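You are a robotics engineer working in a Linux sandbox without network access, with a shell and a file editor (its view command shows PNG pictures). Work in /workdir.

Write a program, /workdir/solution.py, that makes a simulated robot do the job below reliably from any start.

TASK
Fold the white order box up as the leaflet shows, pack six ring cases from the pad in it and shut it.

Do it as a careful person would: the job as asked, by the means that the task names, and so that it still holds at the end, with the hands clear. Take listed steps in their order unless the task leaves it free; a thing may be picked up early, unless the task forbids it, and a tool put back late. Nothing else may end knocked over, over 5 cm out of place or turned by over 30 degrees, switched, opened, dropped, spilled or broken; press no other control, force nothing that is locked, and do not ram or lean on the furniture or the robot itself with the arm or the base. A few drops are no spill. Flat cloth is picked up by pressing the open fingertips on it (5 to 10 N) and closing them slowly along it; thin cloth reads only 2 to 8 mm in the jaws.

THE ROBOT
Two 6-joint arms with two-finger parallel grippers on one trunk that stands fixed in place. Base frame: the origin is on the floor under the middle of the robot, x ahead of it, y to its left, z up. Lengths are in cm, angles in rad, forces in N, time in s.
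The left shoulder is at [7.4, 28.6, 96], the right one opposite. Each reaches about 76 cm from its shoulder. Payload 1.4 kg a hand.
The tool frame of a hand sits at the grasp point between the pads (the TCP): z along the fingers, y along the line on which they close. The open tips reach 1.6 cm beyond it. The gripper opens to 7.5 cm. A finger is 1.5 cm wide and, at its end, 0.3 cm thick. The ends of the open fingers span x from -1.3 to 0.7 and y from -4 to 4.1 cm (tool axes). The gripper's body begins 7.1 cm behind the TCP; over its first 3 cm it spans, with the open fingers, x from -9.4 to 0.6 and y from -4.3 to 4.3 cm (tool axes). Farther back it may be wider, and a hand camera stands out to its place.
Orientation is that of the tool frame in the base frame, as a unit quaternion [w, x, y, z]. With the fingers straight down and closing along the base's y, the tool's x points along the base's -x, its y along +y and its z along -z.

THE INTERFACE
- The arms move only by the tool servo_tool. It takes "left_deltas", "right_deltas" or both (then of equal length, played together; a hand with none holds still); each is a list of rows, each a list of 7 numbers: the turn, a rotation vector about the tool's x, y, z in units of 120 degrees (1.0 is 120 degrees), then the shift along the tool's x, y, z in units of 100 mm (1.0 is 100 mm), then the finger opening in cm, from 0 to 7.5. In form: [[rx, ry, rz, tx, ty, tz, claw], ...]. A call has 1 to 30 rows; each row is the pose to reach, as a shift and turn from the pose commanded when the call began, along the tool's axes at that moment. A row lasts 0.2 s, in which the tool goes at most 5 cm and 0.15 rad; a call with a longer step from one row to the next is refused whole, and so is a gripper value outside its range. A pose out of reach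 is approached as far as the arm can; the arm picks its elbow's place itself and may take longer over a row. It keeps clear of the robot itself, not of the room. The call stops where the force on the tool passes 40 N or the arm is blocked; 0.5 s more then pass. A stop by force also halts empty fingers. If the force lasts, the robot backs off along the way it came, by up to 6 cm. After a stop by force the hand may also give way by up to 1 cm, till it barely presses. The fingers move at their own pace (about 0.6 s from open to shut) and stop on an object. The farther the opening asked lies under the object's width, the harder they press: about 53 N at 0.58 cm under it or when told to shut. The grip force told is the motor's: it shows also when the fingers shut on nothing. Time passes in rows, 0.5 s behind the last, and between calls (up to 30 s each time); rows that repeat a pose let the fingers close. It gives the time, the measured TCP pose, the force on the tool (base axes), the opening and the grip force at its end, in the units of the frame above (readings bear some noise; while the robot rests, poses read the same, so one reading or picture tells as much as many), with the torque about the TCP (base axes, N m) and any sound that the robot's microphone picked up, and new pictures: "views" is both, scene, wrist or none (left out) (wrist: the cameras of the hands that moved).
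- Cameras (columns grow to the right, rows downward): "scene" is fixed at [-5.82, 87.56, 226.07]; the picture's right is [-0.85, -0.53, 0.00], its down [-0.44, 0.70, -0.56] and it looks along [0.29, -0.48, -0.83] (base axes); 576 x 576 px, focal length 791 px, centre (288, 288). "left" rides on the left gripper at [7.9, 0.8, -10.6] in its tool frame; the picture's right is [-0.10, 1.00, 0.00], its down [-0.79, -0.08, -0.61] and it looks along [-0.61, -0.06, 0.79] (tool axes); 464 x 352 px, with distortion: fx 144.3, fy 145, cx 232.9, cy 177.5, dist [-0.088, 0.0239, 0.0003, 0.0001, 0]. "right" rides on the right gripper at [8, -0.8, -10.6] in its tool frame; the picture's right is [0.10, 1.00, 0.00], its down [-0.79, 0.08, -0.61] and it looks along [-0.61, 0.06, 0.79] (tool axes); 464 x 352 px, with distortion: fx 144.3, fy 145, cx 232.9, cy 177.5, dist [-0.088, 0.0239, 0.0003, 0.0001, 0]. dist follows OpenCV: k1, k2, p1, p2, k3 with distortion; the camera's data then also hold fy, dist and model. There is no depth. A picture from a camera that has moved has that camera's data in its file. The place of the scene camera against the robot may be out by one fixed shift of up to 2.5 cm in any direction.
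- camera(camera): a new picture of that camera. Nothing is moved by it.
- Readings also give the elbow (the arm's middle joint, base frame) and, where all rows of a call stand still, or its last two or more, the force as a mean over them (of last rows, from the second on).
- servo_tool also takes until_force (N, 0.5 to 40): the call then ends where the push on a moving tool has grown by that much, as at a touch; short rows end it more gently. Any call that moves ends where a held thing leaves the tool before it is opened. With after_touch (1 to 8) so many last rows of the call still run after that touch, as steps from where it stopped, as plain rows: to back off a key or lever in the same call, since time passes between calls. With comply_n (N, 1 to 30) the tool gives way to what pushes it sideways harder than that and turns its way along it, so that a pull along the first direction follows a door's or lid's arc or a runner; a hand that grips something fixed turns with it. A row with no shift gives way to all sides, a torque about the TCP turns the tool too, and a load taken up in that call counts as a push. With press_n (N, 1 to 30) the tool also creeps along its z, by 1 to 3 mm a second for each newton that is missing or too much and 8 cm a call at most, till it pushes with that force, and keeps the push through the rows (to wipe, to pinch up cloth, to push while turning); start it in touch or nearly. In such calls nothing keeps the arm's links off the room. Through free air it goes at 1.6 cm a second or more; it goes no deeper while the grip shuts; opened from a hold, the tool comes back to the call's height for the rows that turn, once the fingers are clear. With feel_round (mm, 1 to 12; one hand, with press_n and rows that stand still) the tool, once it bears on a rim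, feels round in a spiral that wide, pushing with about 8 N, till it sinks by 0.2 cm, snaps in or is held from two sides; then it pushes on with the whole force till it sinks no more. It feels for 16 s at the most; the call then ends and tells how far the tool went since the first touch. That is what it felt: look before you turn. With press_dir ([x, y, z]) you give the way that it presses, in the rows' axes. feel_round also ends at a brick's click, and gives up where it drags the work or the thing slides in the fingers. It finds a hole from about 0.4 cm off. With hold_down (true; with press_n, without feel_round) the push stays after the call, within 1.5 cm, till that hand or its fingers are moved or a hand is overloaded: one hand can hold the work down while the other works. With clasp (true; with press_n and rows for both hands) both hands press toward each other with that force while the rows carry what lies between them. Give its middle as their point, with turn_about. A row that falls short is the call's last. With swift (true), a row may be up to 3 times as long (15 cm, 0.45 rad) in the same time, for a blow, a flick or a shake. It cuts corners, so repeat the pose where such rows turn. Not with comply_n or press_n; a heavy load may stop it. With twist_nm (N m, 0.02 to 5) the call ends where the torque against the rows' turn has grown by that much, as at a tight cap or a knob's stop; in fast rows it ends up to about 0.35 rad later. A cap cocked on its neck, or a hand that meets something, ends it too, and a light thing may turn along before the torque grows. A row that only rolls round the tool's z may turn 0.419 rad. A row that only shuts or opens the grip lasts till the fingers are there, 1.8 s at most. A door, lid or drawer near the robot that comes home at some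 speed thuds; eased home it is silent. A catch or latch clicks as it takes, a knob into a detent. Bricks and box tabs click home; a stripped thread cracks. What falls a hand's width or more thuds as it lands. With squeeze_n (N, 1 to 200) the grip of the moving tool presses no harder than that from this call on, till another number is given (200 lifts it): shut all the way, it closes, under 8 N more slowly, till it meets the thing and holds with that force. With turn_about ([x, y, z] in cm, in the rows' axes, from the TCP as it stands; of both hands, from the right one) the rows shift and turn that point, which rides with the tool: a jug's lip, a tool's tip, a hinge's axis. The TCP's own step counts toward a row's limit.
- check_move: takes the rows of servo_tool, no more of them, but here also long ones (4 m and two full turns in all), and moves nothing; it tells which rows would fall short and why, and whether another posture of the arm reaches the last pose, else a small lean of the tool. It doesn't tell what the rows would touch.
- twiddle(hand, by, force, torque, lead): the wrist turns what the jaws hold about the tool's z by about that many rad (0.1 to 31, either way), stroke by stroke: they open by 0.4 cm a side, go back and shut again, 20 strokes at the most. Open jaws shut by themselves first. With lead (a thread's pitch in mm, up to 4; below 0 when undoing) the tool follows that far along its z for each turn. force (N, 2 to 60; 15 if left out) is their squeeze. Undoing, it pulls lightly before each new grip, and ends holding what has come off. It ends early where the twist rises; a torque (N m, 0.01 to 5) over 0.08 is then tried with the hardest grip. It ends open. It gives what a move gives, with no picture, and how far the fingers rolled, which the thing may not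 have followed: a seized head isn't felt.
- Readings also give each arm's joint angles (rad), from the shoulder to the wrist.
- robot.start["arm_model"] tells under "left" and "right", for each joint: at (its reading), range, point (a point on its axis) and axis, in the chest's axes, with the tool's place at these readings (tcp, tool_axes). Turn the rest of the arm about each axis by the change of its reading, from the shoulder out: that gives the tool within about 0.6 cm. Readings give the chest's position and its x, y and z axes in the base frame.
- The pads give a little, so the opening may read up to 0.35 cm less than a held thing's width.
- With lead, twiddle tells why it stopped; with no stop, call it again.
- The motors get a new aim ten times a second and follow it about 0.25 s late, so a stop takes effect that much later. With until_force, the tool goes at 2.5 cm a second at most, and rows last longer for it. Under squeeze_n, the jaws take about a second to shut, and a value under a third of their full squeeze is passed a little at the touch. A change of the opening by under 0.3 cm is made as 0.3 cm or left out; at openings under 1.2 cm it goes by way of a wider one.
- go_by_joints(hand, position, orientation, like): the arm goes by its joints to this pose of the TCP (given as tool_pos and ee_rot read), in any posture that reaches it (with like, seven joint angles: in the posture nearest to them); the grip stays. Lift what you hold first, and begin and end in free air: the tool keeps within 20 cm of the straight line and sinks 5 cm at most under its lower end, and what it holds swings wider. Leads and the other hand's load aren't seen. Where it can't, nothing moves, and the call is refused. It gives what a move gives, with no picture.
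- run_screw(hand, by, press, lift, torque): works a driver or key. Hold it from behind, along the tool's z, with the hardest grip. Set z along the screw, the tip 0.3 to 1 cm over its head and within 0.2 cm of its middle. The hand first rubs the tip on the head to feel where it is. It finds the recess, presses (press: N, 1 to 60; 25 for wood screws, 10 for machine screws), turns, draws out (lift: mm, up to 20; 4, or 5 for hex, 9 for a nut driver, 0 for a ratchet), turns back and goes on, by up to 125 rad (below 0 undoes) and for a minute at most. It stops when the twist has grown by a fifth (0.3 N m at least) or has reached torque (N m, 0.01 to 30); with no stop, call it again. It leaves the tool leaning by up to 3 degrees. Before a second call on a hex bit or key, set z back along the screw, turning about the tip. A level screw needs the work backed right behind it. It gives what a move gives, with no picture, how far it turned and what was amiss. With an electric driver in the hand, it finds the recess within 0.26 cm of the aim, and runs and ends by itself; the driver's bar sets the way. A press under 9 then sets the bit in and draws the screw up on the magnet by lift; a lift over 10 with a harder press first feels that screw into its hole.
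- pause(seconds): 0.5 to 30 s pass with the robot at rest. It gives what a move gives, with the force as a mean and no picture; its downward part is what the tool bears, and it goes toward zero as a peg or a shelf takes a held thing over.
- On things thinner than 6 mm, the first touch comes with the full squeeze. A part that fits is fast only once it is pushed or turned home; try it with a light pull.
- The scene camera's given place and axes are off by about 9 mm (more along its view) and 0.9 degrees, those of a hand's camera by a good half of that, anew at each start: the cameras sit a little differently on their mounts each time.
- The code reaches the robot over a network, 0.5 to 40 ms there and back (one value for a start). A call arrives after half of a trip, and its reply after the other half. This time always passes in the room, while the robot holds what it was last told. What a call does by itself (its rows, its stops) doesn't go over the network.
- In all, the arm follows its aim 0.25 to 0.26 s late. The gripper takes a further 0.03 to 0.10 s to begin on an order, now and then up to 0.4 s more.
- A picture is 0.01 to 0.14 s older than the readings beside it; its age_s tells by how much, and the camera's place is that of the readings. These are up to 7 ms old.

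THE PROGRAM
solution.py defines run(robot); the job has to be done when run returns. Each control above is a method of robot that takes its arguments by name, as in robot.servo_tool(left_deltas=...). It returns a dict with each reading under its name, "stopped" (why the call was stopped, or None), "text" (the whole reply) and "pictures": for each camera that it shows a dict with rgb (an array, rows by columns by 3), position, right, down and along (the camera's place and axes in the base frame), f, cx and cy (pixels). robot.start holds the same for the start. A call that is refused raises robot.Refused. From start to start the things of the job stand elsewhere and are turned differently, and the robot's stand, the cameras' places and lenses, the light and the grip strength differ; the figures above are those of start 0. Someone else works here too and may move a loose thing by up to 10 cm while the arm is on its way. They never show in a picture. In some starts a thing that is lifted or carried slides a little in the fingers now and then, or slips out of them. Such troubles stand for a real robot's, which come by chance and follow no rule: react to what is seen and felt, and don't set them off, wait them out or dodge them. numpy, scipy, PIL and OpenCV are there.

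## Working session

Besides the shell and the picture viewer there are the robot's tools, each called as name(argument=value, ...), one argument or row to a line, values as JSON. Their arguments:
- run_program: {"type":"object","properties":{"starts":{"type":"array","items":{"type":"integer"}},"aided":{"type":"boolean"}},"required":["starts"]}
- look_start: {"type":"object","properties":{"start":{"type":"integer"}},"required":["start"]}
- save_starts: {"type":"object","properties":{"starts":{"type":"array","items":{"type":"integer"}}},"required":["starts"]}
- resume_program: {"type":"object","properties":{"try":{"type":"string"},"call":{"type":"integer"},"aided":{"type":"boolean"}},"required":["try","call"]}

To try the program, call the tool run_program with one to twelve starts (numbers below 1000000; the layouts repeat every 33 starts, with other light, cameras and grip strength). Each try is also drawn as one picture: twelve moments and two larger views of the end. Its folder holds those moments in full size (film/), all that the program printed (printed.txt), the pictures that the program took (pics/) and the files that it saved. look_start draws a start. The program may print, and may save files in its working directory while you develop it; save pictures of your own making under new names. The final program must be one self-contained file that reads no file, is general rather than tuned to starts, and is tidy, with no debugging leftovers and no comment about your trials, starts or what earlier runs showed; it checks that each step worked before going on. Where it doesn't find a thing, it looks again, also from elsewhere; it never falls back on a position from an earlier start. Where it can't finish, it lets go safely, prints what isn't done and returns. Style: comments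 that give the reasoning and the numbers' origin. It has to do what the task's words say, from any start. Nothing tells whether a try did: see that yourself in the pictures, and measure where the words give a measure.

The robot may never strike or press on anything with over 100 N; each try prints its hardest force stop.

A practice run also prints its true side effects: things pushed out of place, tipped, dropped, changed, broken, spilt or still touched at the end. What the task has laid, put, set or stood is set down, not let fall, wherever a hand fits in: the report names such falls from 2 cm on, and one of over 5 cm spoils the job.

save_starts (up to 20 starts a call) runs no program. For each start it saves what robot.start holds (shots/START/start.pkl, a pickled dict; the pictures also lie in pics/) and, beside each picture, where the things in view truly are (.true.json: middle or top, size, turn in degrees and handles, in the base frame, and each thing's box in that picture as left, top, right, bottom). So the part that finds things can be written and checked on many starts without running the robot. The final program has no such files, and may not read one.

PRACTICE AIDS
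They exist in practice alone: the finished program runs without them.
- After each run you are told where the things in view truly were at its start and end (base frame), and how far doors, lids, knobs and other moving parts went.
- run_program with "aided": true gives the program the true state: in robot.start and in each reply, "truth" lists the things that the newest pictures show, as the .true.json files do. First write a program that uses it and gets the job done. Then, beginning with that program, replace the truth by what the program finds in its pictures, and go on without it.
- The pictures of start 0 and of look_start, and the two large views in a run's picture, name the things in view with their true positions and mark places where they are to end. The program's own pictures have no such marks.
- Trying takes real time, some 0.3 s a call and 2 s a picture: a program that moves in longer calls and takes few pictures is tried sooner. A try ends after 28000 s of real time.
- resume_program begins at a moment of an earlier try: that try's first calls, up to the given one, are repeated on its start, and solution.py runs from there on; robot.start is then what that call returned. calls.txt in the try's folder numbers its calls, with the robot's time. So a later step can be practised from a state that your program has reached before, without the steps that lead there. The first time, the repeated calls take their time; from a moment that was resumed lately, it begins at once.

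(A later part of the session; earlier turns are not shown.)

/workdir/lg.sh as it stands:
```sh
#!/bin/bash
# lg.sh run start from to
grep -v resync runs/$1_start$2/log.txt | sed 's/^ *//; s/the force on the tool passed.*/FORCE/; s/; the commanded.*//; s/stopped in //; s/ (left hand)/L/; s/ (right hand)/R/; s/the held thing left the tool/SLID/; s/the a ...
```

```bash
cd /workdir && cat src/d_crease.py; cat dev.py
```

```text
# ------------------------------------------------------------------------------------------- creases

INNER, MIDDLE, OUTER = 1, 0, -1

# name: middle of the crease, the way out along the flat panel, the panel's width
LEVEL_CREASES = {
    'left side': ((-SIDE_X, 0), (-1, 0), SIDE_WIDTH), 'right side': ((SIDE_X, 0), (1, 0), SIDE_WIDTH),
    'left lid wing': ((-WING_X, 22), (-1, 0), WING_WIDTH), 'right lid wing': ((WING_X, 22), (1, 0), WING_WIDTH),
    'lid flap': ((0, FLAP_Y), (0, 1), FLAP_END - FLAP_Y),
    'inner wall': ((0, INNER_Y), (0, -1), INNER_Y - INNER_END),
    'front wall': ((0, FRONT_Y), (0, -1), FRONT_Y - INNER_END)}


class Crease:
    """Poses of a hand in the upright plane across a level crease.

    u runs from the crease out along the flat panel, z up from the table. The fingers close in that plane.
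    A positive lean lifts the outer finger: the hand's body leans in over the box.
    """

    def __init__(self, arm, box, name, flip, along=0.0, slant=0.0):
        self.arm, self.box, self.name, self.flip, self.along, self.slant = arm, box, name, flip, along, slant
        self.middle, self.way_out, self.width = LEVEL_CREASES[name]

    @property
    def out(self):
        return self.box.axes @ [*self.way_out, 0]

    @property
    def origin(self):
        return self.box.at(*self.middle) + self.along * np.cross(UP, self.out)

    @property
    def angle(self):
        return self.box.angles[self.name]

    def pose(self, u, z, lean, gap, finger=INNER, press=0.0, on=None, inward=0.0):
        """Waypoint with the end of `finger` at (u, z), pushing down and inward through the finger `on`."""
        out = self.out
        closing = out * cos(lean) + UP * sin(lean)
        R = tool_axes(out * sin(lean) - UP * cos(lean), self.flip * closing) @ turn([0, -np.radians(self.slant), 0])
        middle = self.origin + out * u + UP * z + closing * finger * gap / 2
        at = middle - closing * (finger if on is None else on) * (gap + CARD) / 2
        return self.arm.aim(middle, R, gap, -press * UP - inward * out, at)

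    def now(self):
        """u and z of the inner finger's end, and the lean, as read."""
        middle, R = self.arm.tip()
        closing = self.flip * R[:, 1]
        inner = middle - closing * self.arm.width / 2 - self.origin
        return inner @ self.out, inner[2], np.degrees(np.arcsin(closing[2]))

    def hover(self):
        return self.pose(1, 9, 0, OPEN, MIDDLE)

    def leaning(self, lean):
        """The fingers shut on the raised panel, leaning it in."""
        return [self.pose(-3.5 * sin(lean), 3.5 * cos(lean), lean, 0)]

    def flattening(self, lean):
        """The same, and then the outer finger pressing the panel down on the card."""
        return self.leaning(lean) + [self.pose(-3.2, 0.9, lean, 1.1, OUTER, 13, inward=1.3)]

    def pinching(self, lean):
        """The flat panel pinched across its width and tipped up."""
        return [self.pose(0, CARD, angle, 4.5, press=press) for angle, press in ((-1, 21), (lean, 0), (lean, 21))]

    def in_reach(self):
        astride = self.pose(2.9 * cos(min(self.angle, 90)), 4, -3, OPEN, MIDDLE)
        return min(map(self.arm.slack, (self.hover(), astride))) > 0.02

    def most_lean(self, poses, limit):
        """How far the hand can lean in over this crease for these poses; below 0 if it cannot work here at all."""
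        def too_far(lean):
            return min(map(self.arm.slack, poses(self, lean))) < 0.02

        return bisect(range(limit + 1), False, key=too_far) - 1 if self.in_reach() and not too_far(0) else -1


def creases(arm, box, name, slants=(0,)):
    """The places along a crease, and the ways round, at which a hand may work."""
    # A finger widens to 10 cm on one side. Between standing ears or wings the hand keeps to the other side.
    if name == 'lid flap' or 'side' in name and box.angles[name.replace('side', 'back ear')] > 30:
        shifts = (3.5,)
    else:
        shifts = (0, -5, 5) if 'side' in name else (0, -2, 2)
    flips = (int(np.sign(LEVEL_CREASES[name][0][0])),) if 'wing' in name else (1, -1)     # away from the flap
    return [Crease(arm, box, name, flip, flip * shift, slant) for slant in slants for shift in shifts for flip in flips]


def best_crease(rig, box, name, poses, lean, slants=(0,)):
    """The crease as the left hand can lean over it most freely; it has to allow `lean` and lie on the table."""
    arm = rig.left
    options = [(c.most_lean(poses, 54), c) for c in creases(arm, box, name, slants) if c.origin[0] > max(rig.nearest, rig.edge + 1.5)]
    options = sorted((option for option in options if option[0] >= lean),
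                     key=lambda o: 0.1 * abs(o[1].along) + 0.2 * abs(o[1].slant) - o[0] - 10 * min(arm.slack(o[1].hover()), 0.3))
    return need(next((c for most, c in options[:6] if rig.clear(arm, [c.hover(), *poses(c, most)])), None), f'the {name}')


def lift(rig, box, name):
    """Start a flat panel: pinch it between its edge and a fingertip pressed on it, and tip it up.

    The pinch is only as hard as the pressed fingertip's friction, hence the firm press and the push inward.
    """
    c, press = best_crease(rig, box, name, Crease.pinching, 20), 21
    edge = c.width * cos(c.angle)
    wide, tight, top = edge + 1.2, edge - 0.5, c.most_lean(Crease.pinching, 50)

    def astride(z, gap, share=0.0):
        tilt = 2.5 - np.degrees(np.arcsin(CARD / gap))        # one finger stands on the card, one beside it
        return c.pose(edge + 0.9 - (wide - gap) / 2, z, tilt, gap, OUTER, share * press, 0.3, 3 * (share > 0))

    rig.travel(c.arm, c.hover())
    if rig.move(c.arm, *[astride(z, wide) for z in (2.5, 1.5, 1.5, 0.7, 0.1)],
                *[astride(0, wide, share) for share in (0.35, 0.7, 1, 1)], *[astride(0, tight, 1)] * 3):
        u, _, tilt = c.now()
        hold = edge - c.arm.width               # from the crease to the inner finger

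        def raised(angle, gap, force):
            return c.pose(u + hold * (cos(angle) - 1) - CARD / 2 * sin(angle),
                          hold * sin(angle) + CARD / 2 * (1 + cos(angle)), angle + tilt, gap, press=force)

        way = [*[raised(a, tight, press) for a in [*np.arange(1, top, 7), *[top] * 4]],
               raised(top, tight + 1, press / 3), c.pose(u - 0.5, 1.2, top / 2, OPEN)]
        rig.move(c.arm, *[w for w in way if c.arm.slack(w) > -0.02] or [c.arm.sent])
    rig.fly(c.arm, c.pose(-1.5, 2.5, 0, OPEN), c.hover())


def clamp(rig, c, bite=3.6):
    """Close the fingers on a raised panel so that it stands up between them. Gives the fingers' height."""
    L, angle = c.width, min(c.angle, 90)
    edge, bite = L * cos(angle), min(L * sin(max(angle, 8)), L - 1.3, bite)
    middle = max(edge - 2.95, 0.5 * edge)       # the outer finger comes down 0.8 cm or more outside the edge
    if angle < 35:                              # a low edge needs the fingers right down on the table
        way = [c.pose(middle, z, -3, OPEN, MIDDLE) for z in (4, 1.5, 0.8, 0.2)]
        way += [c.pose(middle, CARD / 2, -3, OPEN, MIDDLE, press) for press in (3.5, 7, 10)]
        way += [c.pose(edge - gap, CARD, -2.3, gap, press=10, on=0.3) for gap in (6, 5)]
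    else:
        low = max(0.6, L * sin(angle) - bite)
        way = [c.pose(middle, low + z, 0, OPEN, MIDDLE) for z in (4.4, 2, 0.5, 0)]
        way += [c.pose(edge + CARD / 2, low, 0, gap, OUTER) for gap in (6, 5)]
    for gap in (4.4, 3.8, 3.2, 2.6, 2.1, 1.7, 1.3, 0.9, 0.6, 0.3):
        # The edge stays where it met the outer pad, so the hand rises as the panel does.
        up = max(angle, np.degrees(np.arctan2(bite + CARD, gap - CARD)))
        way += [c.pose(L * cos(up) + CARD / 2, max(0, L * sin(up) - bite), 0, gap, OUTER, 5 * (angle < 35), INNER)]
    way += [c.pose(0, L - bite + 0.6 * (angle < 35), 0, 0)] * 3 + [c.pose(0, L - bite, 0, 0)]
    rig.travel(c.arm, c.hover())
    rig.move(c.arm, *way) or rig.move(c.arm, *way[-6:])
    c.box.angles[c.name] = max(c.angle, 48)
    return L - bite


def unclamp(rig, c, height):
    """Let the panel spring back between the opening fingers, following it so that it doesn't shove the box."""
    way = []
    for angle in np.linspace(90, c.angle, 5):
        gap = CARD + max(0, c.width * sin(angle) - height) * cos(angle) / sin(angle)
        way += [c.pose(c.width * cos(angle) + CARD / 2, height, 0, gap, OUTER)]
    edge = c.width * cos(angle)
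    rig.fly(c.arm, *way, *[c.pose(edge + u, height, 0, gap, OUTER) for u, gap in ((0.6, 4), (1.2, 6), (1.2, 6))], c.hover())


def stand(rig, box, name):
    """Set a raised panel upright. One that was folded right over before then stays so."""
    options = creases(rig.left, box, name)
    if name in SIDES:                           # a shallow grip clears the ears
        options += [Crease(rig.left, box, name, flip) for flip in (1, -1)]
    options = [c for c in options if c.in_reach() and c.origin[0] > rig.nearest - 2]
    c, folded = min(need(options, f'the {name}'), key=lambda c: abs(c.along)), box.angles[name] > 50
    height = clamp(rig, c, 2)
    if folded:
        box.angles[name] = 85
    unclamp(rig, c, height)


def lean_over(rig, c, bite, lean):
    """Clamp a raised panel and lean it in. Gives the fingers' height and the way that they took."""
    height = clamp(rig, c, bite)
    way = [c.pose(-height * sin(a), height * cos(a), a, 0, press=a / 15) for a in np.linspace(0, lean, 8)]
    rig.move(c.arm, *way)
    return height, way


def overbend(rig, box, name, least_lean=30):
    """Fold a raised panel right over onto the card, since a crease springs back to 0.57 of its angle.

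    The jaws lean it in as far as the wrist allows. Then they open a little and the outer fingertip presses it
    down, steeply enough for friction to keep the box in place. The same way leads back.
    """
    c = best_crease(rig, box, name, Crease.flattening, least_lean, (0, 12, -12, 22, -22))
    most = c.most_lean(Crease.flattening, 54)
    height, leaning = lean_over(rig, c, 1.5 if 'side' in name else 1.2, most)
    u, z, lean = c.now()
    r = min(z / cos(lean), height)              # from the crease to the fingertips, as the panel truly sits
    hinge = u + r * sin(lean)

    def at(angle, force, gap):
        return c.pose(hinge + r * cos(angle), CARD / 2 + r * sin(angle), most, gap, OUTER, force, inward=force / 10)

    # Done in a hurry, the fingertip shoves the box away. The crease goes on yielding for some seconds.
    ajar = CARD + 0.2 + (c.width - r) * sin(72 - most)
    way = [at(90 + most, 7, 0), at(90 + most, 9, 0), at(90 + most, 10, ajar), at(125 + most / 2, 11, ajar), at(165, 13, ajar)]
    way = [w for w in way if c.arm.slack(w) > -0.02] or [c.arm.sent]
    rig.move(c.arm, *np.repeat(way, 3, 0), *way[-1:] * 15)
    report('pressed', rig, c, most)
    rig.move(c.arm, *np.repeat(way[-2:0:-1], 2, 0), *leaning[::-1])
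    box.angles[name] = 90
    unclamp(rig, c, height)


def carry(rig, box, path):
    """Take the box by a raised side wall and slide it through the places in `path`."""
    def way(c, height):
        # Raised a little, the card drags less.
        return [Crease(c.arm, place, c.name, c.flip, c.along).pose(0, height + 0.6, 0, 0) for place in path]

    options = [c for name in SIDES for c in creases(rig.left, box, name) if c.angle > 6 and c.origin[0] > rig.nearest - 3]
    c = need(next((c for c in sorted(options, key=lambda c: (c.angle < 35, abs(c.along), -c.arm.slack(c.hover())))
                   if c.in_reach() and rig.clear(c.arm, way(c, 0) + way(c, 8)[-1:])), None), 'a side wall')
    height = clamp(rig, c)
    rig.move(c.arm, *way(c, height), *way(c, height)[-1:] * 2)
    box.x, box.y, box.yaw = path[-1].x, path[-1].y, path[-1].yaw
    unclamp(rig, c, height)


# ---- dev hooks
import pickle, os, glob, sys, time
np.set_printoptions(precision=2, suppress=True, linewidth=200)
_LOG = open('log.txt', 'w', buffering=1)
DEV = {'spy': None, 'job': None, 'trace': {}, 'n0': 0, 't': 0}
def log(*a): print(*[round(float(v), 2) if isinstance(v, (float, np.floating)) else v for v in a], file=_LOG)
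TRUE = {'box': None, 'seen': set(), 'cases': []}
def note_truth(reply):
    DEV['t'] = reply.get('t', DEV['t'])
    if not reply.get('truth'): return
    box = TRUE['box'] = TRUE['box'] or Box(0, 0, 0); TRUE['seen'] = set(); TRUE['cases'] = []
    for t in reply['truth']:
        n = t['name']
        if n == 'white order box': box.x, box.y, box.yaw = *t['centre'][:2], (t['yaw'] + 90) % 360 - 90; TRUE['tilt'] = t.get('tilt', 0); TRUE['seen'].add('floor')
        elif n.startswith('white order box ') and 'now' in t: box.angles[n[16:]] = t['now']; TRUE['seen'].add(n[16:])
        elif n == 'ring case': TRUE['cases'].append((np.array(t['centre']), t['yaw'], t.get('tilt', 0)))
def short(n): return ''.join(w[0] for w in n.split())
def brief(box): return ' '.join('%s=%.0f' % (short(n), a) for n, a in box.angles.items() if abs(a) > 1.5)
def why(rig):
    return ' | '.join(l for l in rig.reply['text'].split('\n') if 'stopped' in l or 'reach' in l)[:170]
def stamp(): return '#%d/%.0fs' % (DEV['n0'] + (DEV['spy'].n if DEV['spy'] else 0), DEV['t'])
class Spy:
    """passes calls on, notes the truth, counts calls"""
    def __init__(s, robot): s.r = robot; s.start = robot.start; s.Refused = robot.Refused; s.n = 0; note_truth(robot.start); DEV['spy'] = s
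    def __getattr__(s, name):
        def call(**k):
            if DEV['t'] > DEV.get('limit', 1e9): raise SystemError('dev time limit')
            s.n += 1; r = getattr(s.r, name)(**k); note_truth(r)
            if name == 'check_move' and 'fall short' in r['text']: DEV['short'] = stamp() + r['text'][:260].replace('\n', ' ')
            for l in r['text'].split('\n'):
                if any(w in l for w in ('click', 'thud', 'crack')): log('   SOUND', stamp(), l[:100])
            return r
        return call
def keep(tag, views, box):
    item = (tag, [(v.data, v.R, v.p, v.nudge.copy(), v.arm and v.arm.name) for v in views], box and (box.x, box.y, box.yaw, dict(box.angles)),
            TRUE['box'] and (TRUE['box'].x, TRUE['box'].y, TRUE['box'].yaw, dict(TRUE['box'].angles)), set(TRUE['seen']), list(TRUE['cases']), stamp())
    with open('kept.pkl', 'ab') as f: pickle.dump(item, f)
def save_state():
    j = DEV['job']
    if j is None or j.pad is None: return
    state = dict(arms=[(a.offsets, a.shift, a.mount, a.sent) for a in j.rig.arms], edge=j.rig.edge, pad=j.pad, far=j.farthest, loose=list(j.loose), home=j.home, locked=j.locked, box=(j.box.x, j.box.y, j.box.yaw, dict(j.box.angles)))
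    with open('states.pkl', 'ab') as f: pickle.dump((DEV['n0'] + DEV['spy'].n, state), f)
def load_state(job, run, call):
    best = None
    with open('/workdir/runs/%s/states.pkl' % run, 'rb') as f:
        while True:
            try: n, state = pickle.load(f)
            except EOFError: break
            if n <= call: best = state
    for a, v in zip(job.rig.arms, best['arms']): a.offsets, a.shift, a.mount = v[:3]; a.lost = True
    job.rig.edge, job.pad, job.farthest, job.home, job.box = best['edge'], best['pad'], best['far'], best['home'], Box(*best['box'])
    DEV['n0'] = call; job.loose = best.get('loose', job.loose); job.locked = best.get('locked', False)
    for a in job.rig.arms: job.rig.fly(a, a.sent)
def report(kind, *a):
    T = TRUE['box']
    if kind == 'fit':
        old, box, loose, share, count = a
        text = ' '.join('%s=%.0f%s' % (short(n), box.angles[n], '(%.0f)' % T.angles[n] if T and n in TRUE['seen'] and abs(T.angles[n] - box.angles[n]) > 2.5 else '' if not T or n in TRUE['seen'] else '?') for n in loose)
        if T: text += ''.join(' !%s=%.0f(%.0f)' % (short(n), box.angles[n], T.angles[n]) for n in TRUE['seen'] if n not in loose and abs(T.angles[n] - box.angles[n]) > 9)
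        err = ' err %.1f %.1f %.1f' % (box.x - T.x, box.y - T.y, box.yaw - T.yaw) if T and 'floor' in TRUE['seen'] else ''
        log('  %s %s %.2f/%d at %.1f %.1f %.0f%s %s' % (stamp(), 'see' if share > 0.4 else 'BAD', share, count, box.x, box.y, box.yaw, err, text))
    elif kind == 'rolled':
        rig, c = a
        if T and not isinstance(rig, Rehearsal): log('    rolled', c.along, c.slant, np.round(c.now(), 1), 'w %.1f' % c.arm.width, ' '.join('%s=%.0f' % (short(n), T.angles[n]) for n in SIDES + STRIP), 'mv', c.box.local(T.at(0, 0))[:2].round(1), 'left', c.box.local(rig.left.tip()[0]).round(1))
    elif kind == 'tuck':
        rig, box, picture = a
        if not isinstance(rig, Rehearsal) and picture: keep('tuck', [rig.view(rig.right)], box)
    elif kind == 'pressed':
        rig, c, most = a
        if T and not isinstance(rig, Rehearsal): log('    pressed', most, (c.along, c.slant, c.flip), np.round(c.now(), 1), 'w %.1f f %.0f' % (c.arm.width, np.linalg.norm(c.arm.force)), 'true %.0f' % T.angles[c.name], 'mv', c.box.local(T.at(0, 0))[:2].round(1))
    else:
        centre, yaw = a[:2]
        true = min(TRUE['cases'], key=lambda c: np.linalg.norm(c[0] - centre)) if TRUE['cases'] else None
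        log('  %s case' % stamp(), centre[:2].round(1), [round(float(v)) for v in a[1:]], *(['err', (centre - true[0])[:2].round(1), round((yaw - true[1] + 45) % 90 - 45)] if true else []))
def _announce(name):
    f = globals()[name]
    def g(rig, *a, **k):
        if not isinstance(rig, Rehearsal): save_state(); log(stamp(), name, *[v for v in [*a, *k.values()] if isinstance(v, str)])
        return f(rig, *a, **k)
    g.__name__ = name; globals()[name] = g
for _n in 'lift stand overbend bend_flap carry fold_ear raise_front lock_front press_tabs roll_onto start_lid raise_back shut_lid pick_case set_case'.split(): _announce(_n)
_move = Rig.move
def _traced(self, arm, *way):
    n = DEV['trace'].get(sys._getframe(1).f_code.co_name)
    if not n or isinstance(self, Rehearsal): return _move(self, arm, *way)
    box = DEV['job'].box
    for i in range(0, len(way), n):
        ok = _move(self, arm, *way[i:i + n]); T = TRUE['box']
        ch = ' '.join('%s=%.0f' % (short(k), v) for k, v in T.angles.items() if k in TRUE['seen'] and (k in COVER or k in WINGS and abs(v - 90) > 5)) if T else ''
        log('      ', arm.name[0], box.local(arm.tip()[0]).round(1), 'w %.1f g %.0f f %.0f' % (arm.width, arm.grip, np.linalg.norm(arm.force)), ch, *(['mv', (T.at(0, 0) - box.at(0, 0))[:2].round(1), round(T.yaw - box.yaw)] if T else []))
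        if not ok: return False
    return True
Rig.move = _traced
_init = Job.__init__
def _job(self, rig): _init(self, rig); DEV['job'] = self
Job.__init__ = _job
```

```bash
cd /workdir && ./lg.sh 098 87 1 110 150
```

```text
survey [9, 9] 2 [3. 2. 2. 1. 2. 2. 2. 2. 5. 5. 2. 3. 2. 4. 2. 1. 1. 4.] 2.89 edge 28.0
pad [[42.0, -30.299999237060547], [66.0999984741211, -31.299999237060547], [66.80000305175781, -16.200000762939453], [42.70000076293945, -15.199999809
DONE finding the things #95/100s
place 45.25 12.32 25.45 -> 41.0 14 0
#108/106s see 0.75/331 at 45.5 12.0 26 err 0.2 -0.1 0.6 ls=-0 rs=1? wt=1 iw=0
#108/106s carry
#110/111s lift right side
#110/111s lift left side
#123/128s see 0.75/333 at 45.8 12.2 26 err 0.2 0.0 0.6 ls=19 rs=1? wt=2 iw=-0
place 45.84 12.21 25.56 -> 41.0 14 0
#130/132s carry
#143/153s see 0.74/358 at 40.6 14.3 1 err 0.3 -0.0 0.7 ls=47 rs=2? wt=2 iw=0?
#149/156s overbend left side
pressed 47 (-5, -12, 1) [-3.9  0.8 48.7] w 1.3 f 14 true 143 mv [ 0.6 -0.2]
#164/193s see 0.71/512 at 40.7 14.2 -0 err -0.0 0.0 -0.2 ls=86 rs=3 wt=4(-0) iw=-3(0) lfe=-1 lbe=-3
#164/193s lift right side
#178/216s see 0.75/446 at 40.5 14.2 0 err 0.1 -0.1 0.0 ls=84 rs=23? wt=4? iw=-1? lfe=-2 lbe=-3 rfe=0? rbe=-1?
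#181/220s overbend right side
STOP row 30L: BLOCKED
pressed 54 (5, 0, -1) [-2.3  2.2 58.9] w 1.0 f 3 true 130 mv [-0.7 -0. ]
#198/254s see 0.72/464 at 40.3 13.9 -0 err 0.2 -0.1 -0.1 ls=83 rs=84 wt=5? iw=-2? lfe=-1 lbe=-3 rfe=-6? rbe=-6?
#201/258s overbend right side
STOP row 30L: BLOCKED
pressed 54 (5, 0, -1) [-2.2  2.4 59.2] w 1.0 f 2 true 128 mv [-0.4 -0.1]
#217/292s see 0.71/471 at 40.0 13.5 -0 err 0.2 -0.0 0.7 ls=83 rs=87 wt=3? iw=-0? lfe=-1 lbe=-3 rfe=-10? rbe=-9
DONE raising the sides #217/292s
#217/292s lift inner wall
#230/309s see 0.71/464 at 40.1 13.9 -0 err 0.2 -0.1 0.8 ls=83 rs=87 wt=9? iw=9? lfe=-2 lbe=-3 rfe=-10? rbe=-9
#230/309s stand inner wall
#243/327s see 0.73/480 at 40.1 13.6 0 err 0.3 -0.1 0.4 ls=83 rs=86 wt=7? iw=35? lfe=-2 lbe=-3 rfe=-8? rbe=-3(-10)
#249/338s fold_ear left back ear
#253/350s fold_ear right back ear
#268/375s see 0.73/478 at 40.0 13.5 0 err 0.2 -0.2 0.3 ls=67 rs=68? wt=9(1) iw=32(37) lfe=-2 lbe=96 rfe=-9? rbe=95
#271/380s fold_ear left front ear
#275/393s fold_ear right front ear
#290/416s see 0.71/492 at 40.0 13.5 0 err 0.2 -0.2 0.3 ls=71 rs=69? wt=9(1) iw=30(37) lfe=91 lbe=97 rfe=90 rbe=95?
DONE turning the ears in #290/416s
#290/416s stand left side
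#293/428s stand right side
#304/444s see 0.68/528 at 40.4 13.6 -0 err 0.3 -0.1 0.7 ls=83 rs=86? lfe=88 rfe=90 lbe=97 rbe=95? fw=3(0) wt=-2(1) iw=34
#304/444s raise_front
#322/471s see 0.65/496 at 40.3 13.5 -1 err 0.2 -0.2 0.5 ls=84 rs=86? lfe=89 rfe=90 lbe=97 rbe=95? fw=9 wt=-11(-0) iw=64(37)
#331/483s see 0.69/569 at 40.3 13.6 -0 err 0.2 -0.1 0.7 ls=83 rs=86 lfe=91 rfe=90 lbe=97 rbe=96 fw=7 wt=16? iw=15(37)
#331/483s see 0.68/1065 at 40.3 13.6 -0 err 0.2 -0.1 0.6 ls=83 rs=87 lfe=90 rfe=90 lbe=97 rbe=96 fw=7 wt=17? iw=17(37)
#331/483s raise_front
#349/513s see 0.68/496 at 40.4 13.5 -0 err 0.3 -0.2 0.6 ls=83 rs=86? lfe=89 rfe=90 lbe=97 rbe=96? fw=11 wt=13(-0) iw=17(37)
#358/524s see 0.65/525 at 40.3 13.6 -0 err 0.2 -0.1 0.8 ls=84 rs=88 lfe=89 rfe=89 lbe=96 rbe=97? fw=10 wt=15(-0) iw=17(37)
#358/524s see 0.68/1022 at 40.3 13.5 -0 err 0.2 -0.2 0.6 ls=84 rs=87 lfe=90 rfe=90 lbe=97 rbe=96? fw=10 wt=16(-0) iw=17(37)
#358/524s raise_front
#377/555s see 0.66/499 at 40.2 13.5 -0 err 0.1 -0.2 0.5 ls=84 rs=87? lfe=88 rfe=91 lbe=96 rbe=95? fw=12 wt=-11(-0) iw=60(37)
#385/565s see 0.68/524 at 40.3 13.5 -0 err 0.2 -0.2 0.7 ls=84 rs=88 lfe=90 rfe=90 lbe=96 rbe=96? fw=10 wt=13(-0) iw=22(37)
#385/565s see 0.68/1024 at 40.3 13.5 -0 err 0.2 -0.2 0.6 ls=83 rs=87 lfe=90 rfe=90 lbe=97 rbe=96? fw=10 wt=16(-0) iw=18(37)
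#385/565s raise_front
#403/596s see 0.65/500 at 40.2 13.5 -1 err 0.1 -0.2 0.5 ls=84 rs=87? lfe=89 rfe=90 lbe=97 rbe=95? fw=13 wt=-8(-0) iw=59(37)
#411/603s see 0.66/523 at 40.4 13.5 -0 err 0.3 -0.2 0.7 ls=83 rs=87 lfe=90 rfe=89 lbe=96 rbe=96? fw=11 wt=14(-0) iw=14(37)
#411/603s see 0.67/1022 at 40.3 13.5 -0 err 0.2 -0.2 0.6 ls=83 rs=87 lfe=90 rfe=90 lbe=97 rbe=96? fw=11 wt=16(-0) iw=19(37)
#411/603s raise_front
#430/635s see 0.58/456 at 40.4 14.2 -1 err 0.3 0.5 -0.0 ls=83 rs=85? lfe=82(90) rfe=85(89) lbe=57(96) rbe=102? fw=21(10) wt=5(-0) iw=7(37)
#438/643s see 0.66/525 at 40.3 13.6 -0 err 0.2 -0.1 0.7 ls=84 rs=87 lfe=90 rfe=89 lbe=96 rbe=96? fw=10 wt=14(-0) iw=14(37)
#438/643s see 0.68/1021 at 40.3 13.6 -0 err 0.2 -0.1 0.6 ls=84 rs=87 lfe=90 rfe=90 lbe=96 rbe=96? fw=10 wt=15(-0) iw=19(37)
#438/643s raise_front
#456/674s see 0.63/494 at 40.3 13.5 -0 err 0.2 -0.2 0.5 ls=84 rs=86? lfe=88 rfe=91 lbe=97 rbe=96? fw=15(11) wt=-4(-0) iw=61(37)
#464/680s see 0.66/524 at 40.3 13.5 -0 err 0.2 -0.2 0.6 ls=83 rs=87 lfe=89 rfe=89 lbe=96 rbe=96? fw=12 wt=12(-0) iw=13(37)
#464/680s see 0.68/1018 at 40.3 13.5 -0 err 0.2 -0.2 0.6 ls=83 rs=87 lfe=90 rfe=90 lbe=97 rbe=96? fw=11 wt=16(-0) iw=19(37)
#464/680s raise_front
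#483/712s see 0.67/498 at 40.2 13.5 -1 err 0.1 -0.2 0.5 ls=84 rs=86? lfe=89 rfe=90 lbe=96 rbe=95? fw=12 wt=-11(0) iw=58(38)
#492/722s see 0.66/529 at 40.3 13.6 -0 err 0.2 -0.1 0.7 ls=84 rs=88 lfe=90 rfe=89 lbe=96 rbe=96? fw=10 wt=16(0) iw=19(38)
#492/722s see 0.67/1026 at 40.3 13.6 -0 err 0.2 -0.1 0.6 ls=83 rs=87 lfe=90 rfe=90 lbe=97 rbe=96? fw=10 wt=16(0) iw=20(38)
#492/722s raise_front
#510/753s see 0.61/496 at 40.3 13.5 -1 err 0.2 -0.2 0.5 ls=84 rs=85? lfe=88 rfe=90 lbe=97 rbe=95? fw=17(10) wt=0 iw=65(39)
#520/762s see 0.68/525 at 40.3 13.5 -0 err 0.2 -0.2 0.6 ls=84 rs=87 lfe=90 rfe=90 lbe=95 rbe=95? fw=11 wt=0 iw=38
#520/762s see 0.68/1020 at 40.3 13.5 -0 err 0.2 -0.2 0.6 ls=83 rs=87 lfe=90 rfe=90 lbe=96 rbe=96? fw=10 wt=17(0) iw=17(39)
#520/762s raise_front
#538/793s see 0.60/498 at 40.2 13.5 -0 err 0.1 -0.2 0.5 ls=84 rs=86? lfe=88 rfe=91 lbe=97 rbe=96? fw=21(10) wt=1 iw=67(39)
#546/800s see 0.68/524 at 40.3 13.5 -0 err 0.2 -0.2 0.6 ls=84 rs=88 lfe=90 rfe=90 lbe=96 rbe=96? fw=11 wt=2 iw=38
#546/800s see 0.68/1019 at 40.3 13.5 -0 err 0.2 -0.2 0.6 ls=83 rs=87 lfe=90 rfe=89 lbe=97 rbe=96? fw=9 wt=18(0) iw=20(39)
#546/800s raise_front
#565/833s see 0.65/498 at 40.2 13.5 -0 err 0.1 -0.2 0.5 ls=84 rs=86? lfe=89 rfe=91 lbe=96 rbe=95? fw=12(10) wt=-5(0) iw=62(40)
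#573/844s see 0.65/527 at 40.4 13.5 -0 err 0.3 -0.2 0.7 ls=83 rs=87 lfe=89 rfe=89 lbe=96 rbe=96? fw=10 wt=14(0) iw=14(40)
#573/844s see 0.68/1022 at 40.3 13.5 -0 err 0.2 -0.2 0.7 ls=83 rs=87 lfe=90 rfe=90 lbe=96 rbe=96? fw=9 wt=18(0) iw=19(40)
#573/844s raise_front
#592/876s see 0.59/502 at 40.2 13.5 -0 err 0.2 -0.2 0.5 ls=84 rs=86? lfe=88 rfe=90 lbe=97 rbe=95? fw=28(10) wt=3(0) iw=64(40)
#600/884s see 0.68/526 at 40.3 13.5 -0 err 0.3 -0.2 0.7 ls=84 rs=88 lfe=90 rfe=90 lbe=96 rbe=96? fw=12 wt=-1 iw=41
#600/884s see 0.68/1021 at 40.3 13.5 -0 err 0.3 -0.2 0.7 ls=83 rs=87 lfe=90 rfe=89 lbe=97 rbe=96? fw=10 wt=19(0) iw=18(40)
#600/884s raise_front
#618/915s see 0.66/497 at 40.2 13.5 -0 err 0.2 -0.2 0.6 ls=84 rs=86? lfe=88 rfe=91 lbe=96 rbe=95? fw=13 wt=-9(0) iw=57(40)
#626/923s see 0.67/526 at 40.3 13.5 -0 err 0.3 -0.2 0.7 ls=84 rs=88 lfe=90 rfe=90 lbe=96 rbe=95? fw=13 wt=-1 iw=40
#626/923s see 0.67/1022 at 40.3 13.5 -0 err 0.3 -0.2 0.7 ls=83 rs=87 lfe=90 rfe=90 lbe=96 rbe=96? fw=11 wt=16(0) iw=23(40)
#626/923s raise_front
#644/954s see 0.65/499 at 40.2 13.5 -0 err 0.2 -0.2 0.5 ls=84 rs=86? lfe=88 rfe=90 lbe=96 rbe=95? fw=13(10) wt=-3(0) iw=61(41)
#653/963s see 0.67/529 at 40.3 13.5 -0 err 0.3 -0.2 0.7 ls=84 rs=87 lfe=90 rfe=90 lbe=95 rbe=95? fw=12 wt=0 iw=40
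#653/963s see 0.67/1026 at 40.3 13.5 -0 err 0.3 -0.2 0.6 ls=83 rs=87 lfe=90 rfe=89 lbe=97 rbe=96? fw=10 wt=18(0) iw=19(41)
#653/963s raise_front
#671/996s see 0.65/497 at 40.2 13.6 -0 err 0.2 -0.1 0.5 ls=84 rs=86? lfe=89 rfe=90 lbe=97 rbe=95? fw=13(10) wt=-4(0) iw=61(41)
#680/1004s see 0.67/523 at 40.3 13.5 -0 err 0.3 -0.2 0.7 ls=84 rs=88 lfe=91 rfe=90 lbe=96 rbe=96? fw=11 wt=3(0) iw=38(41)
#680/1004s see 0.67/1016 at 40.3 13.6 -0 err 0.3 -0.1 0.7 ls=83 rs=87 lfe=90 rfe=89 lbe=97 rbe=96? fw=9 wt=20(0) iw=16(41)
#680/1004s raise_front
SETBACK the front wall does not lock None
#700/1039s see 0.68/497 at 40.3 13.5 -0 err 0.3 -0.2 0.7 ls=83 rs=86? lfe=89 rfe=89 lbe=97 rbe=96? fw=10 wt=13(0) iw=23(42)
#708/1051s see 0.68/524 at 40.3 13.6 -0 err 0.3 -0.1 0.8 ls=84 rs=88 lfe=90 rfe=90 lbe=96 rbe=96? fw=11 wt=4(0) iw=38(42)
#708/1051s see 0.67/1020 at 40.3 13.5 -0 err 0.3 -0.2 0.8 ls=83 rs=87 lfe=89 rfe=89 lbe=96 rbe=96? fw=9 wt=19(0) iw=15(42)
#708/1051s stand left side
#720/1073s see 0.67/540 at 40.7 13.4 -0 err 0.2 -0.2 0.7 ls=85 rs=86? lfe=89 rfe=90 lbe=96 rbe=95? fw=12 wt=-4(0) iw=45(42)
#720/1073s raise_front
#738/1102s see 0.65/500 at 40.7 13.4 -1 err 0.2 -0.2 0.5 ls=84 rs=86? lfe=89 rfe=90 lbe=96 rbe=95? fw=12(10) wt=-4(0) iw=60(43)
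#746/1110s see 0.68/525 at 40.8 13.4 -0 err 0.3 -0.2 0.6 ls=84 rs=87 lfe=90 rfe=90 lbe=96 rbe=95? fw=11 wt=-0 iw=42
#746/1110s see 0.67/1021 at 40.8 13.4 -0 err 0.3 -0.2 0.6 ls=84 rs=87 lfe=89 rfe=89 lbe=96 rbe=96? fw=9 wt=20(0) iw=15(43)
#746/1110s raise_front
#764/1142s see 0.60/498 at 40.7 13.4 -1 err 0.2 -0.2 0.5 ls=84 rs=86? lfe=88 rfe=91 lbe=97 rbe=95? fw=20(10) wt=-0 iw=66(43)
#773/1150s see 0.67/523 at 40.7 13.4 -0 err 0.2 -0.2 0.6 ls=84 rs=87 lfe=90 rfe=90 lbe=97 rbe=95? fw=12 wt=-0 iw=43
```

```bash
cd /workdir && ls runs/098_start87/ runs/098_start87/film | head -40; sed -n 300,325p runs/098_start87/calls.txt | cut -c1-200; grep -h -A3 "raise_front" runs/09[0-9]_start*/log.txt | grep -B1 -A0 "see" | grep -v "^--" | grep -A1 raise_front | grep see | sed 's/.*fw=/fw=/' | sort | uniq -c | sort -rn | head -70 | awk '{printf "%s %s %s | ", $2,$3,$4} END {print ""}'
```

```text
runs/098_start87/:
calls.txt
film
film.png
kept.pkl
log.txt
pics
printed.txt
solution.py
states.pkl

runs/098_start87/film:
00_0s.png
01_44s.png
02_103s.png
03_179s.png
04_282s.png
05_437s.png
06_668s.png
07_826s.png
08_1023s.png
09_1263s.png
10_1641s.png
11_2002s.png
300 441.5 s pause
301 441.6 s camera
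302 442.7 s servo_tool
303 443.8 s pause
304 443.8 s camera
305 445.1 s check_move
306 446.7 s servo_tool
307 449.4 s servo_tool
308 449.5 s check_move
309 451.9 s servo_tool
310 458.4 s servo_tool
311 460.4 s servo_tool
312 462.1 s servo_tool
313 463.3 s servo_tool
314 466.1 s servo_tool
315 466.3 s check_move
316 466.4 s check_move
317 468.1 s servo_tool
318 469.2 s pause
319 469.2 s camera
320 470.4 s servo_tool
321 471.4 s pause
322 471.4 s camera
323 476.6 s check_move
324 476.6 s check_move
325 478.4 s servo_tool
fw=47 wt=2 iw=18 | fw=46 wt=3 iw=21 | fw=16 wt=-9(0) iw=56(44) | fw=9 wt=-11(-0) iw=64(37) | fw=50(46) iw=17(20)  | fw=47 wt=3 iw=16 | fw=47 wt=2 iw=19 | fw=47 wt=2 iw=17(20) | fw=47 wt=2 iw=13(20) | fw=47 wt=2 iw=13(19) | fw=47 wt=1 iw=19 | fw=47 wt=-2(1) iw=23(20) | fw=47 wt=-1 iw=21 | fw=47 wt=-0 iw=21 | fw=47 iw=20  | fw=46? wt=2 iw=21 | fw=46? wt=2 iw=20 | fw=46? wt=-6(1) iw=30(18) | fw=46 wt=4 iw=16(21) | fw=46 wt=3 iw=17 | fw=46 wt=1 iw=22 | fw=46 iw=22  | fw=45 wt=5(1) iw=19 | fw=45 wt=4(1) iw=22 | fw=45 wt=1 iw=20 | fw=29(11) wt=2 iw=64(44) | fw=28(10) wt=3(0) iw=64(40) | fw=21(13) wt=-1 iw=64(44) | fw=21(10) wt=5(-0) iw=7(37) | fw=21(10) wt=1 iw=67(39) | fw=20(10) wt=-0 iw=66(43) | fw=19(12) wt=-1 iw=64(44) | fw=18(14) wt=-2(0) iw=58(44) | fw=18(14) wt=-0 iw=56(44) | fw=17(12) wt=2 iw=58(44) | fw=17(10) wt=0 iw=65(39) | fw=16(11) wt=-2 iw=63(44) | fw=16 wt=-7(0) iw=57(44) | fw=16 wt=-3(1) iw=55(44) | fw=16 wt=-1? iw=44? | fw=15(11) wt=-4(-0) iw=61(37) | fw=15 wt=-7(0) iw=58(44) | fw=15 wt=-1? iw=45? | fw=14(10) wt=-1 iw=59(44) | fw=14 wt=0? iw=43? | fw=14 wt=-3? iw=47? | fw=13(10) wt=-5(0) iw=61(43) | fw=13(10) wt=-4(0) iw=61(41) | fw=13(10) wt=-4(0) iw=60(44) | fw=13(10) wt=-3(0) iw=61(41) | fw=13 wt=-9(0) iw=57(44) | fw=13 wt=-9(0) iw=57(40) |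 fw=13 wt=-8(0) iw=57(44) | fw=13 wt=-8(-0) iw=59(37) | fw=12(10) wt=-5(0) iw=62(40) | fw=12(10) wt=-4(0) iw=60(43) | fw=12 wt=-4(0) iw=61(44) | fw=12 wt=-11(0) iw=58(38) | fw=12 wt=-11(-0) iw=60(37) | fw=11 wt=13(-0) iw=17(37) | fw=11 wt=12(0) iw=31(44) | 
```

```bash
cd /workdir && ./lg.sh 098 98 1 400 130 | grep -n "DONE\|SETBACK" ; ./lg.sh 098 98 1 400 130 | sed -n '/DONE creasing/,$p' | head -50; cat runs/098_start98/printed.txt; grep pad runs/098_start98/log.txt | cut -c1-220
```

```text
3:DONE finding the things #100/103s
29:DONE raising the sides #237/312s
39:DONE turning the ears in #308/432s
65:DONE locking the front wall #435/644s
102:DONE creasing the lid #668/980s
133:SETBACK the box could not be put in a place to work at #442/649sleft hand would fall short: row 13, 14 (row 13: the arm would meet
165:SETBACK the box could not be put in a place to work at #442/649sleft hand would fall short: row 13, 14 (row 13: the arm would meet
197:SETBACK the box could not be put in a place to work at #442/649sleft hand would fall short: row 13, 14 (row 13: the arm would meet
DONE creasing the lid #668/980s
place 41.58 14.65 1.03 -> 41.0 14.68 0
#676/986s carry
#689/1006s see 0.59/688 at 41.3 15.1 1 err 0.3 0.2 0.1 lbe=94 rbe=89 llw=90 rlw=89 lf=70
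place 41.27 15.09 1.13 -> 41.0 14.68 0
#697/1010s carry
#710/1030s see 0.59/691 at 41.2 14.9 1 err 0.2 0.2 0.9 lbe=94 rbe=89 llw=90 rlw=89 lf=70
place 41.23 14.94 0.87 -> 41.0 14.68 0
#718/1033s carry
#731/1054s see 0.59/688 at 41.4 14.9 1 err 0.3 0.2 0.9 lbe=94 rbe=89 llw=90 rlw=90 lf=70
place 41.37 14.85 0.93 -> 41.0 14.68 0
#739/1057s carry
#752/1077s see 0.59/690 at 41.3 15.0 1 err 0.2 0.2 0.1 lbe=94 rbe=88 llw=90 rlw=90 lf=70
place 41.3 14.97 1.12 -> 41.0 14.68 0
#760/1081s carry
#774/1102s see 0.60/683 at 41.9 14.5 1 err 0.3 0.1 0.5 lbe=94 rbe=89 llw=90 rlw=89 lf=70
place 41.85 14.54 0.54 -> 41.0 14.68 0
#782/1106s carry
#796/1127s see 0.59/687 at 41.3 14.9 1 err 0.2 0.2 0.8 lbe=94 rbe=89 llw=90 rlw=90 lf=70
place 41.34 14.87 0.8 -> 41.0 14.68 0
#804/1130s carry
#817/1150s see 0.59/690 at 41.2 15.0 1 err 0.2 0.2 1.0 lbe=94 rbe=89 llw=90 rlw=89 lf=70
place 41.23 15.01 0.96 -> 41.0 14.68 0
#825/1154s carry
#839/1175s see 0.58/691 at 41.3 14.9 1 err 0.3 0.2 0.9 lbe=94 rbe=89 llw=90 rlw=90 lf=70
place 41.27 14.85 0.92 -> 41.0 14.68 0
#847/1178s carry
#860/1198s see 0.59/688 at 41.4 14.9 1 err 0.3 0.1 0.1 lbe=94 rbe=89 llw=90 rlw=89 lf=70
place 41.39 14.9 1.11 -> 41.0 14.68 0
#868/1202s carry
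#882/1223s see 0.58/692 at 41.3 14.9 1 err 0.2 0.1 1.1 lbe=94 rbe=89 llw=90 rlw=90 lf=70
SETBACK the box could not be put in a place to work at #442/649sleft hand would fall short: row 13, 14 (row 13: the arm would meet
#892/1232s see 0.59/690 at 41.3 14.9 1 err 0.2 0.1 0.9 lbe=94 rbe=89 llw=90 rlw=89 lf=70
place 41.27 14.86 0.85 -> 41.0 14.68 0
#900/1236s carry
#913/1256s see 0.59/690 at 41.3 14.9 1 err 0.3 0.2 0.9 lbe=94 rbe=89 llw=90 rlw=89 lf=70
place 41.32 14.9 0.9 -> 41.0 14.68 0
#921/1259s carry
#935/1280s see 0.59/686 at 41.4 14.8 1 err 0.3 0.1 0.2 lbe=94 rbe=89 llw=90 rlw=89 lf=70
place 41.38 14.79 1.19 -> 41.0 14.68 0
#943/1284s carry
#956/1304s see 0.59/691 at 41.4 15.1 1 err 0.3 0.2 0.1 lbe=94 rbe=89 llw=89 rlw=90 lf=70
place 41.36 15.05 1.11 -> 41.0 14.68 0
#964/1307s carry
#978/1328s see 0.58/688 at 41.3 15.0 1 err 0.2 0.2 0.9 lbe=94 rbe=89 llw=90 rlw=90 lf=70
place 41.34 14.96 0.92 -> 41.0 14.68 0
#986/1332s carry
#999/1352s see 0.59/689 at 41.5 15.0 1 err 0.3 0.2 0.8 lbe=94 rbe=89 llw=90 rlw=90 lf=70
place 41.46 14.97 0.83 -> 41.0 14.68 0
#1007/1356s carry
Setback in raising the back wall: the box could not be put in a place to work at.
Setback in raising the back wall: the box could not be put in a place to work at.
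Setback in raising the back wall: the box could not be put in a place to work at.
Not done: raising the back wall, packing, shutting the lid.
pad [[26.799999237060547, -4.400000095367432], [32.599998474121094, -18.399999618530273], [54.900001525878906, -9.0], [49.099998474121094, 4.900000095367432]]
```

```bash
cd /workdir && ./lg.sh 098 80 1 400 330 | sed -n '/DONE creasing/,$p' | head -60
```

```text
DONE creasing the lid #510/748s
#518/751s start_lid
#538/785s see 0.62/596 at 41.2 16.5 -6 err -0.1 0.1 0.3 lbe=94 rbe=90 bw=16 l=-2? lf=72?
#538/785s raise_back
#556/814s see 0.52/549 at 41.5 16.6 -6 err 0.2 0.2 -0.2 lbe=94 rbe=91? bw=36? l=3(0) lf=65(71)
DONE raising the back wall #556/814s
#564/827s case [40.8 -4.4] [-39, 51, 40, 40] err [0.4 0.4] 2
#564/827s pick_case
#571/837s see 0.43/160 at 41.4 16.6 -6 err 0.1 0.2 0.1 
#571/837s set_case
#581/848s case [ 47.1 -10.4] [-34, 56, 35, 35] err [ 0.  -0.3] 0
#581/848s pick_case
#587/857s see 0.46/166 at 41.4 16.8 -6 err 0.1 0.4 0.2 
#587/857s set_case
#598/869s case [45.5  1.7] [-33, 57, 25, 25] err [0.2 0.2] 1
#598/869s pick_case
#605/878s see 0.41/146 at 41.1 16.0 -5 err -0.2 -0.4 1.1 
#608/880s BAD 0.27/207 at 41.1 17.0 -5 err -0.2 0.6 1.2 
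#608/880s BAD 0.25/205 at 41.1 17.0 -5 err -0.2 0.6 1.2 
#611/884s BAD 0.17/238 at 41.9 16.8 -5 err 0.6 0.4 0.7 
#611/884s BAD 0.29/233 at 41.4 16.8 -6 err 0.1 0.4 -0.1 
#611/884s set_case
#620/895s case [ 53.9 -15.7] [-35, 55, 30, 30] err [ 0.1 -0.4] 0
#620/895s pick_case
#626/904s BAD 0.40/205 at 41.3 16.6 -6 err 0.0 0.2 -0.0 
#626/904s see 0.41/206 at 41.3 16.6 -6 err 0.0 0.2 -0.0 
#626/904s set_case
#638/918s case [52.2 -4. ] [-37, 53, 20, 20] err [ 0.2 -0.2] 0
#638/918s pick_case
#645/927s BAD 0.32/177 at 41.4 16.7 -6 err 0.1 0.3 0.4 
#645/927s BAD 0.38/177 at 41.4 16.7 -6 err 0.1 0.3 0.4 
#645/927s set_case
#660/943s case [58.9 -9.2] [-42, 48, 20, 20] err [ 0.2 -0.2] 0
#660/943s pick_case
#667/953s see 0.44/262 at 41.3 16.7 -6 err 0.0 0.3 0.1 
#667/953s set_case
#679/964s see 0.43/529 at 41.7 16.3 -6 err 0.4 -0.1 -0.1 bw=34? l=5(0) lf=66(71)
count [[5.7, 1.4], [-0.1, 3.2], [-5.8, 2.2], [5.6, -2.7], [-0.5, -2.7]]
#718/994s see 0.42/542 at 41.6 16.5 -6 err 0.3 0.1 0.0 bw=35? l=4(0) lf=66(71)
count [[5.9, 1.2], [0.1, 1.1], [-5.6, 2.0], [5.7, -2.9], [-0.4, -2.9]]
DONE packing #727/1005s
#729/1010s shut_lid
SETBACK the lid is out of reach #222/277sleft hand would fall short: row 4, 5 (row 4: the arm would meet the robot's body; short by 9.8 cm and 0.0 rad; another posture of the arm reaches the last pose)
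#732/1012s shut_lid
SETBACK the lid is out of reach #222/277sleft hand would fall short: row 4, 5 (row 4: the arm would meet the robot's body; short by 9.8 cm and 0.0 rad; another posture of the arm reaches the last pose)
#733/1012s shut_lid
SETBACK the lid is out of reach #222/277sleft hand would fall short: row 4, 5 (row 4: the arm would meet the robot's body; short by 9.8 cm and 0.0 rad; another posture of the arm reaches the last pose)
```

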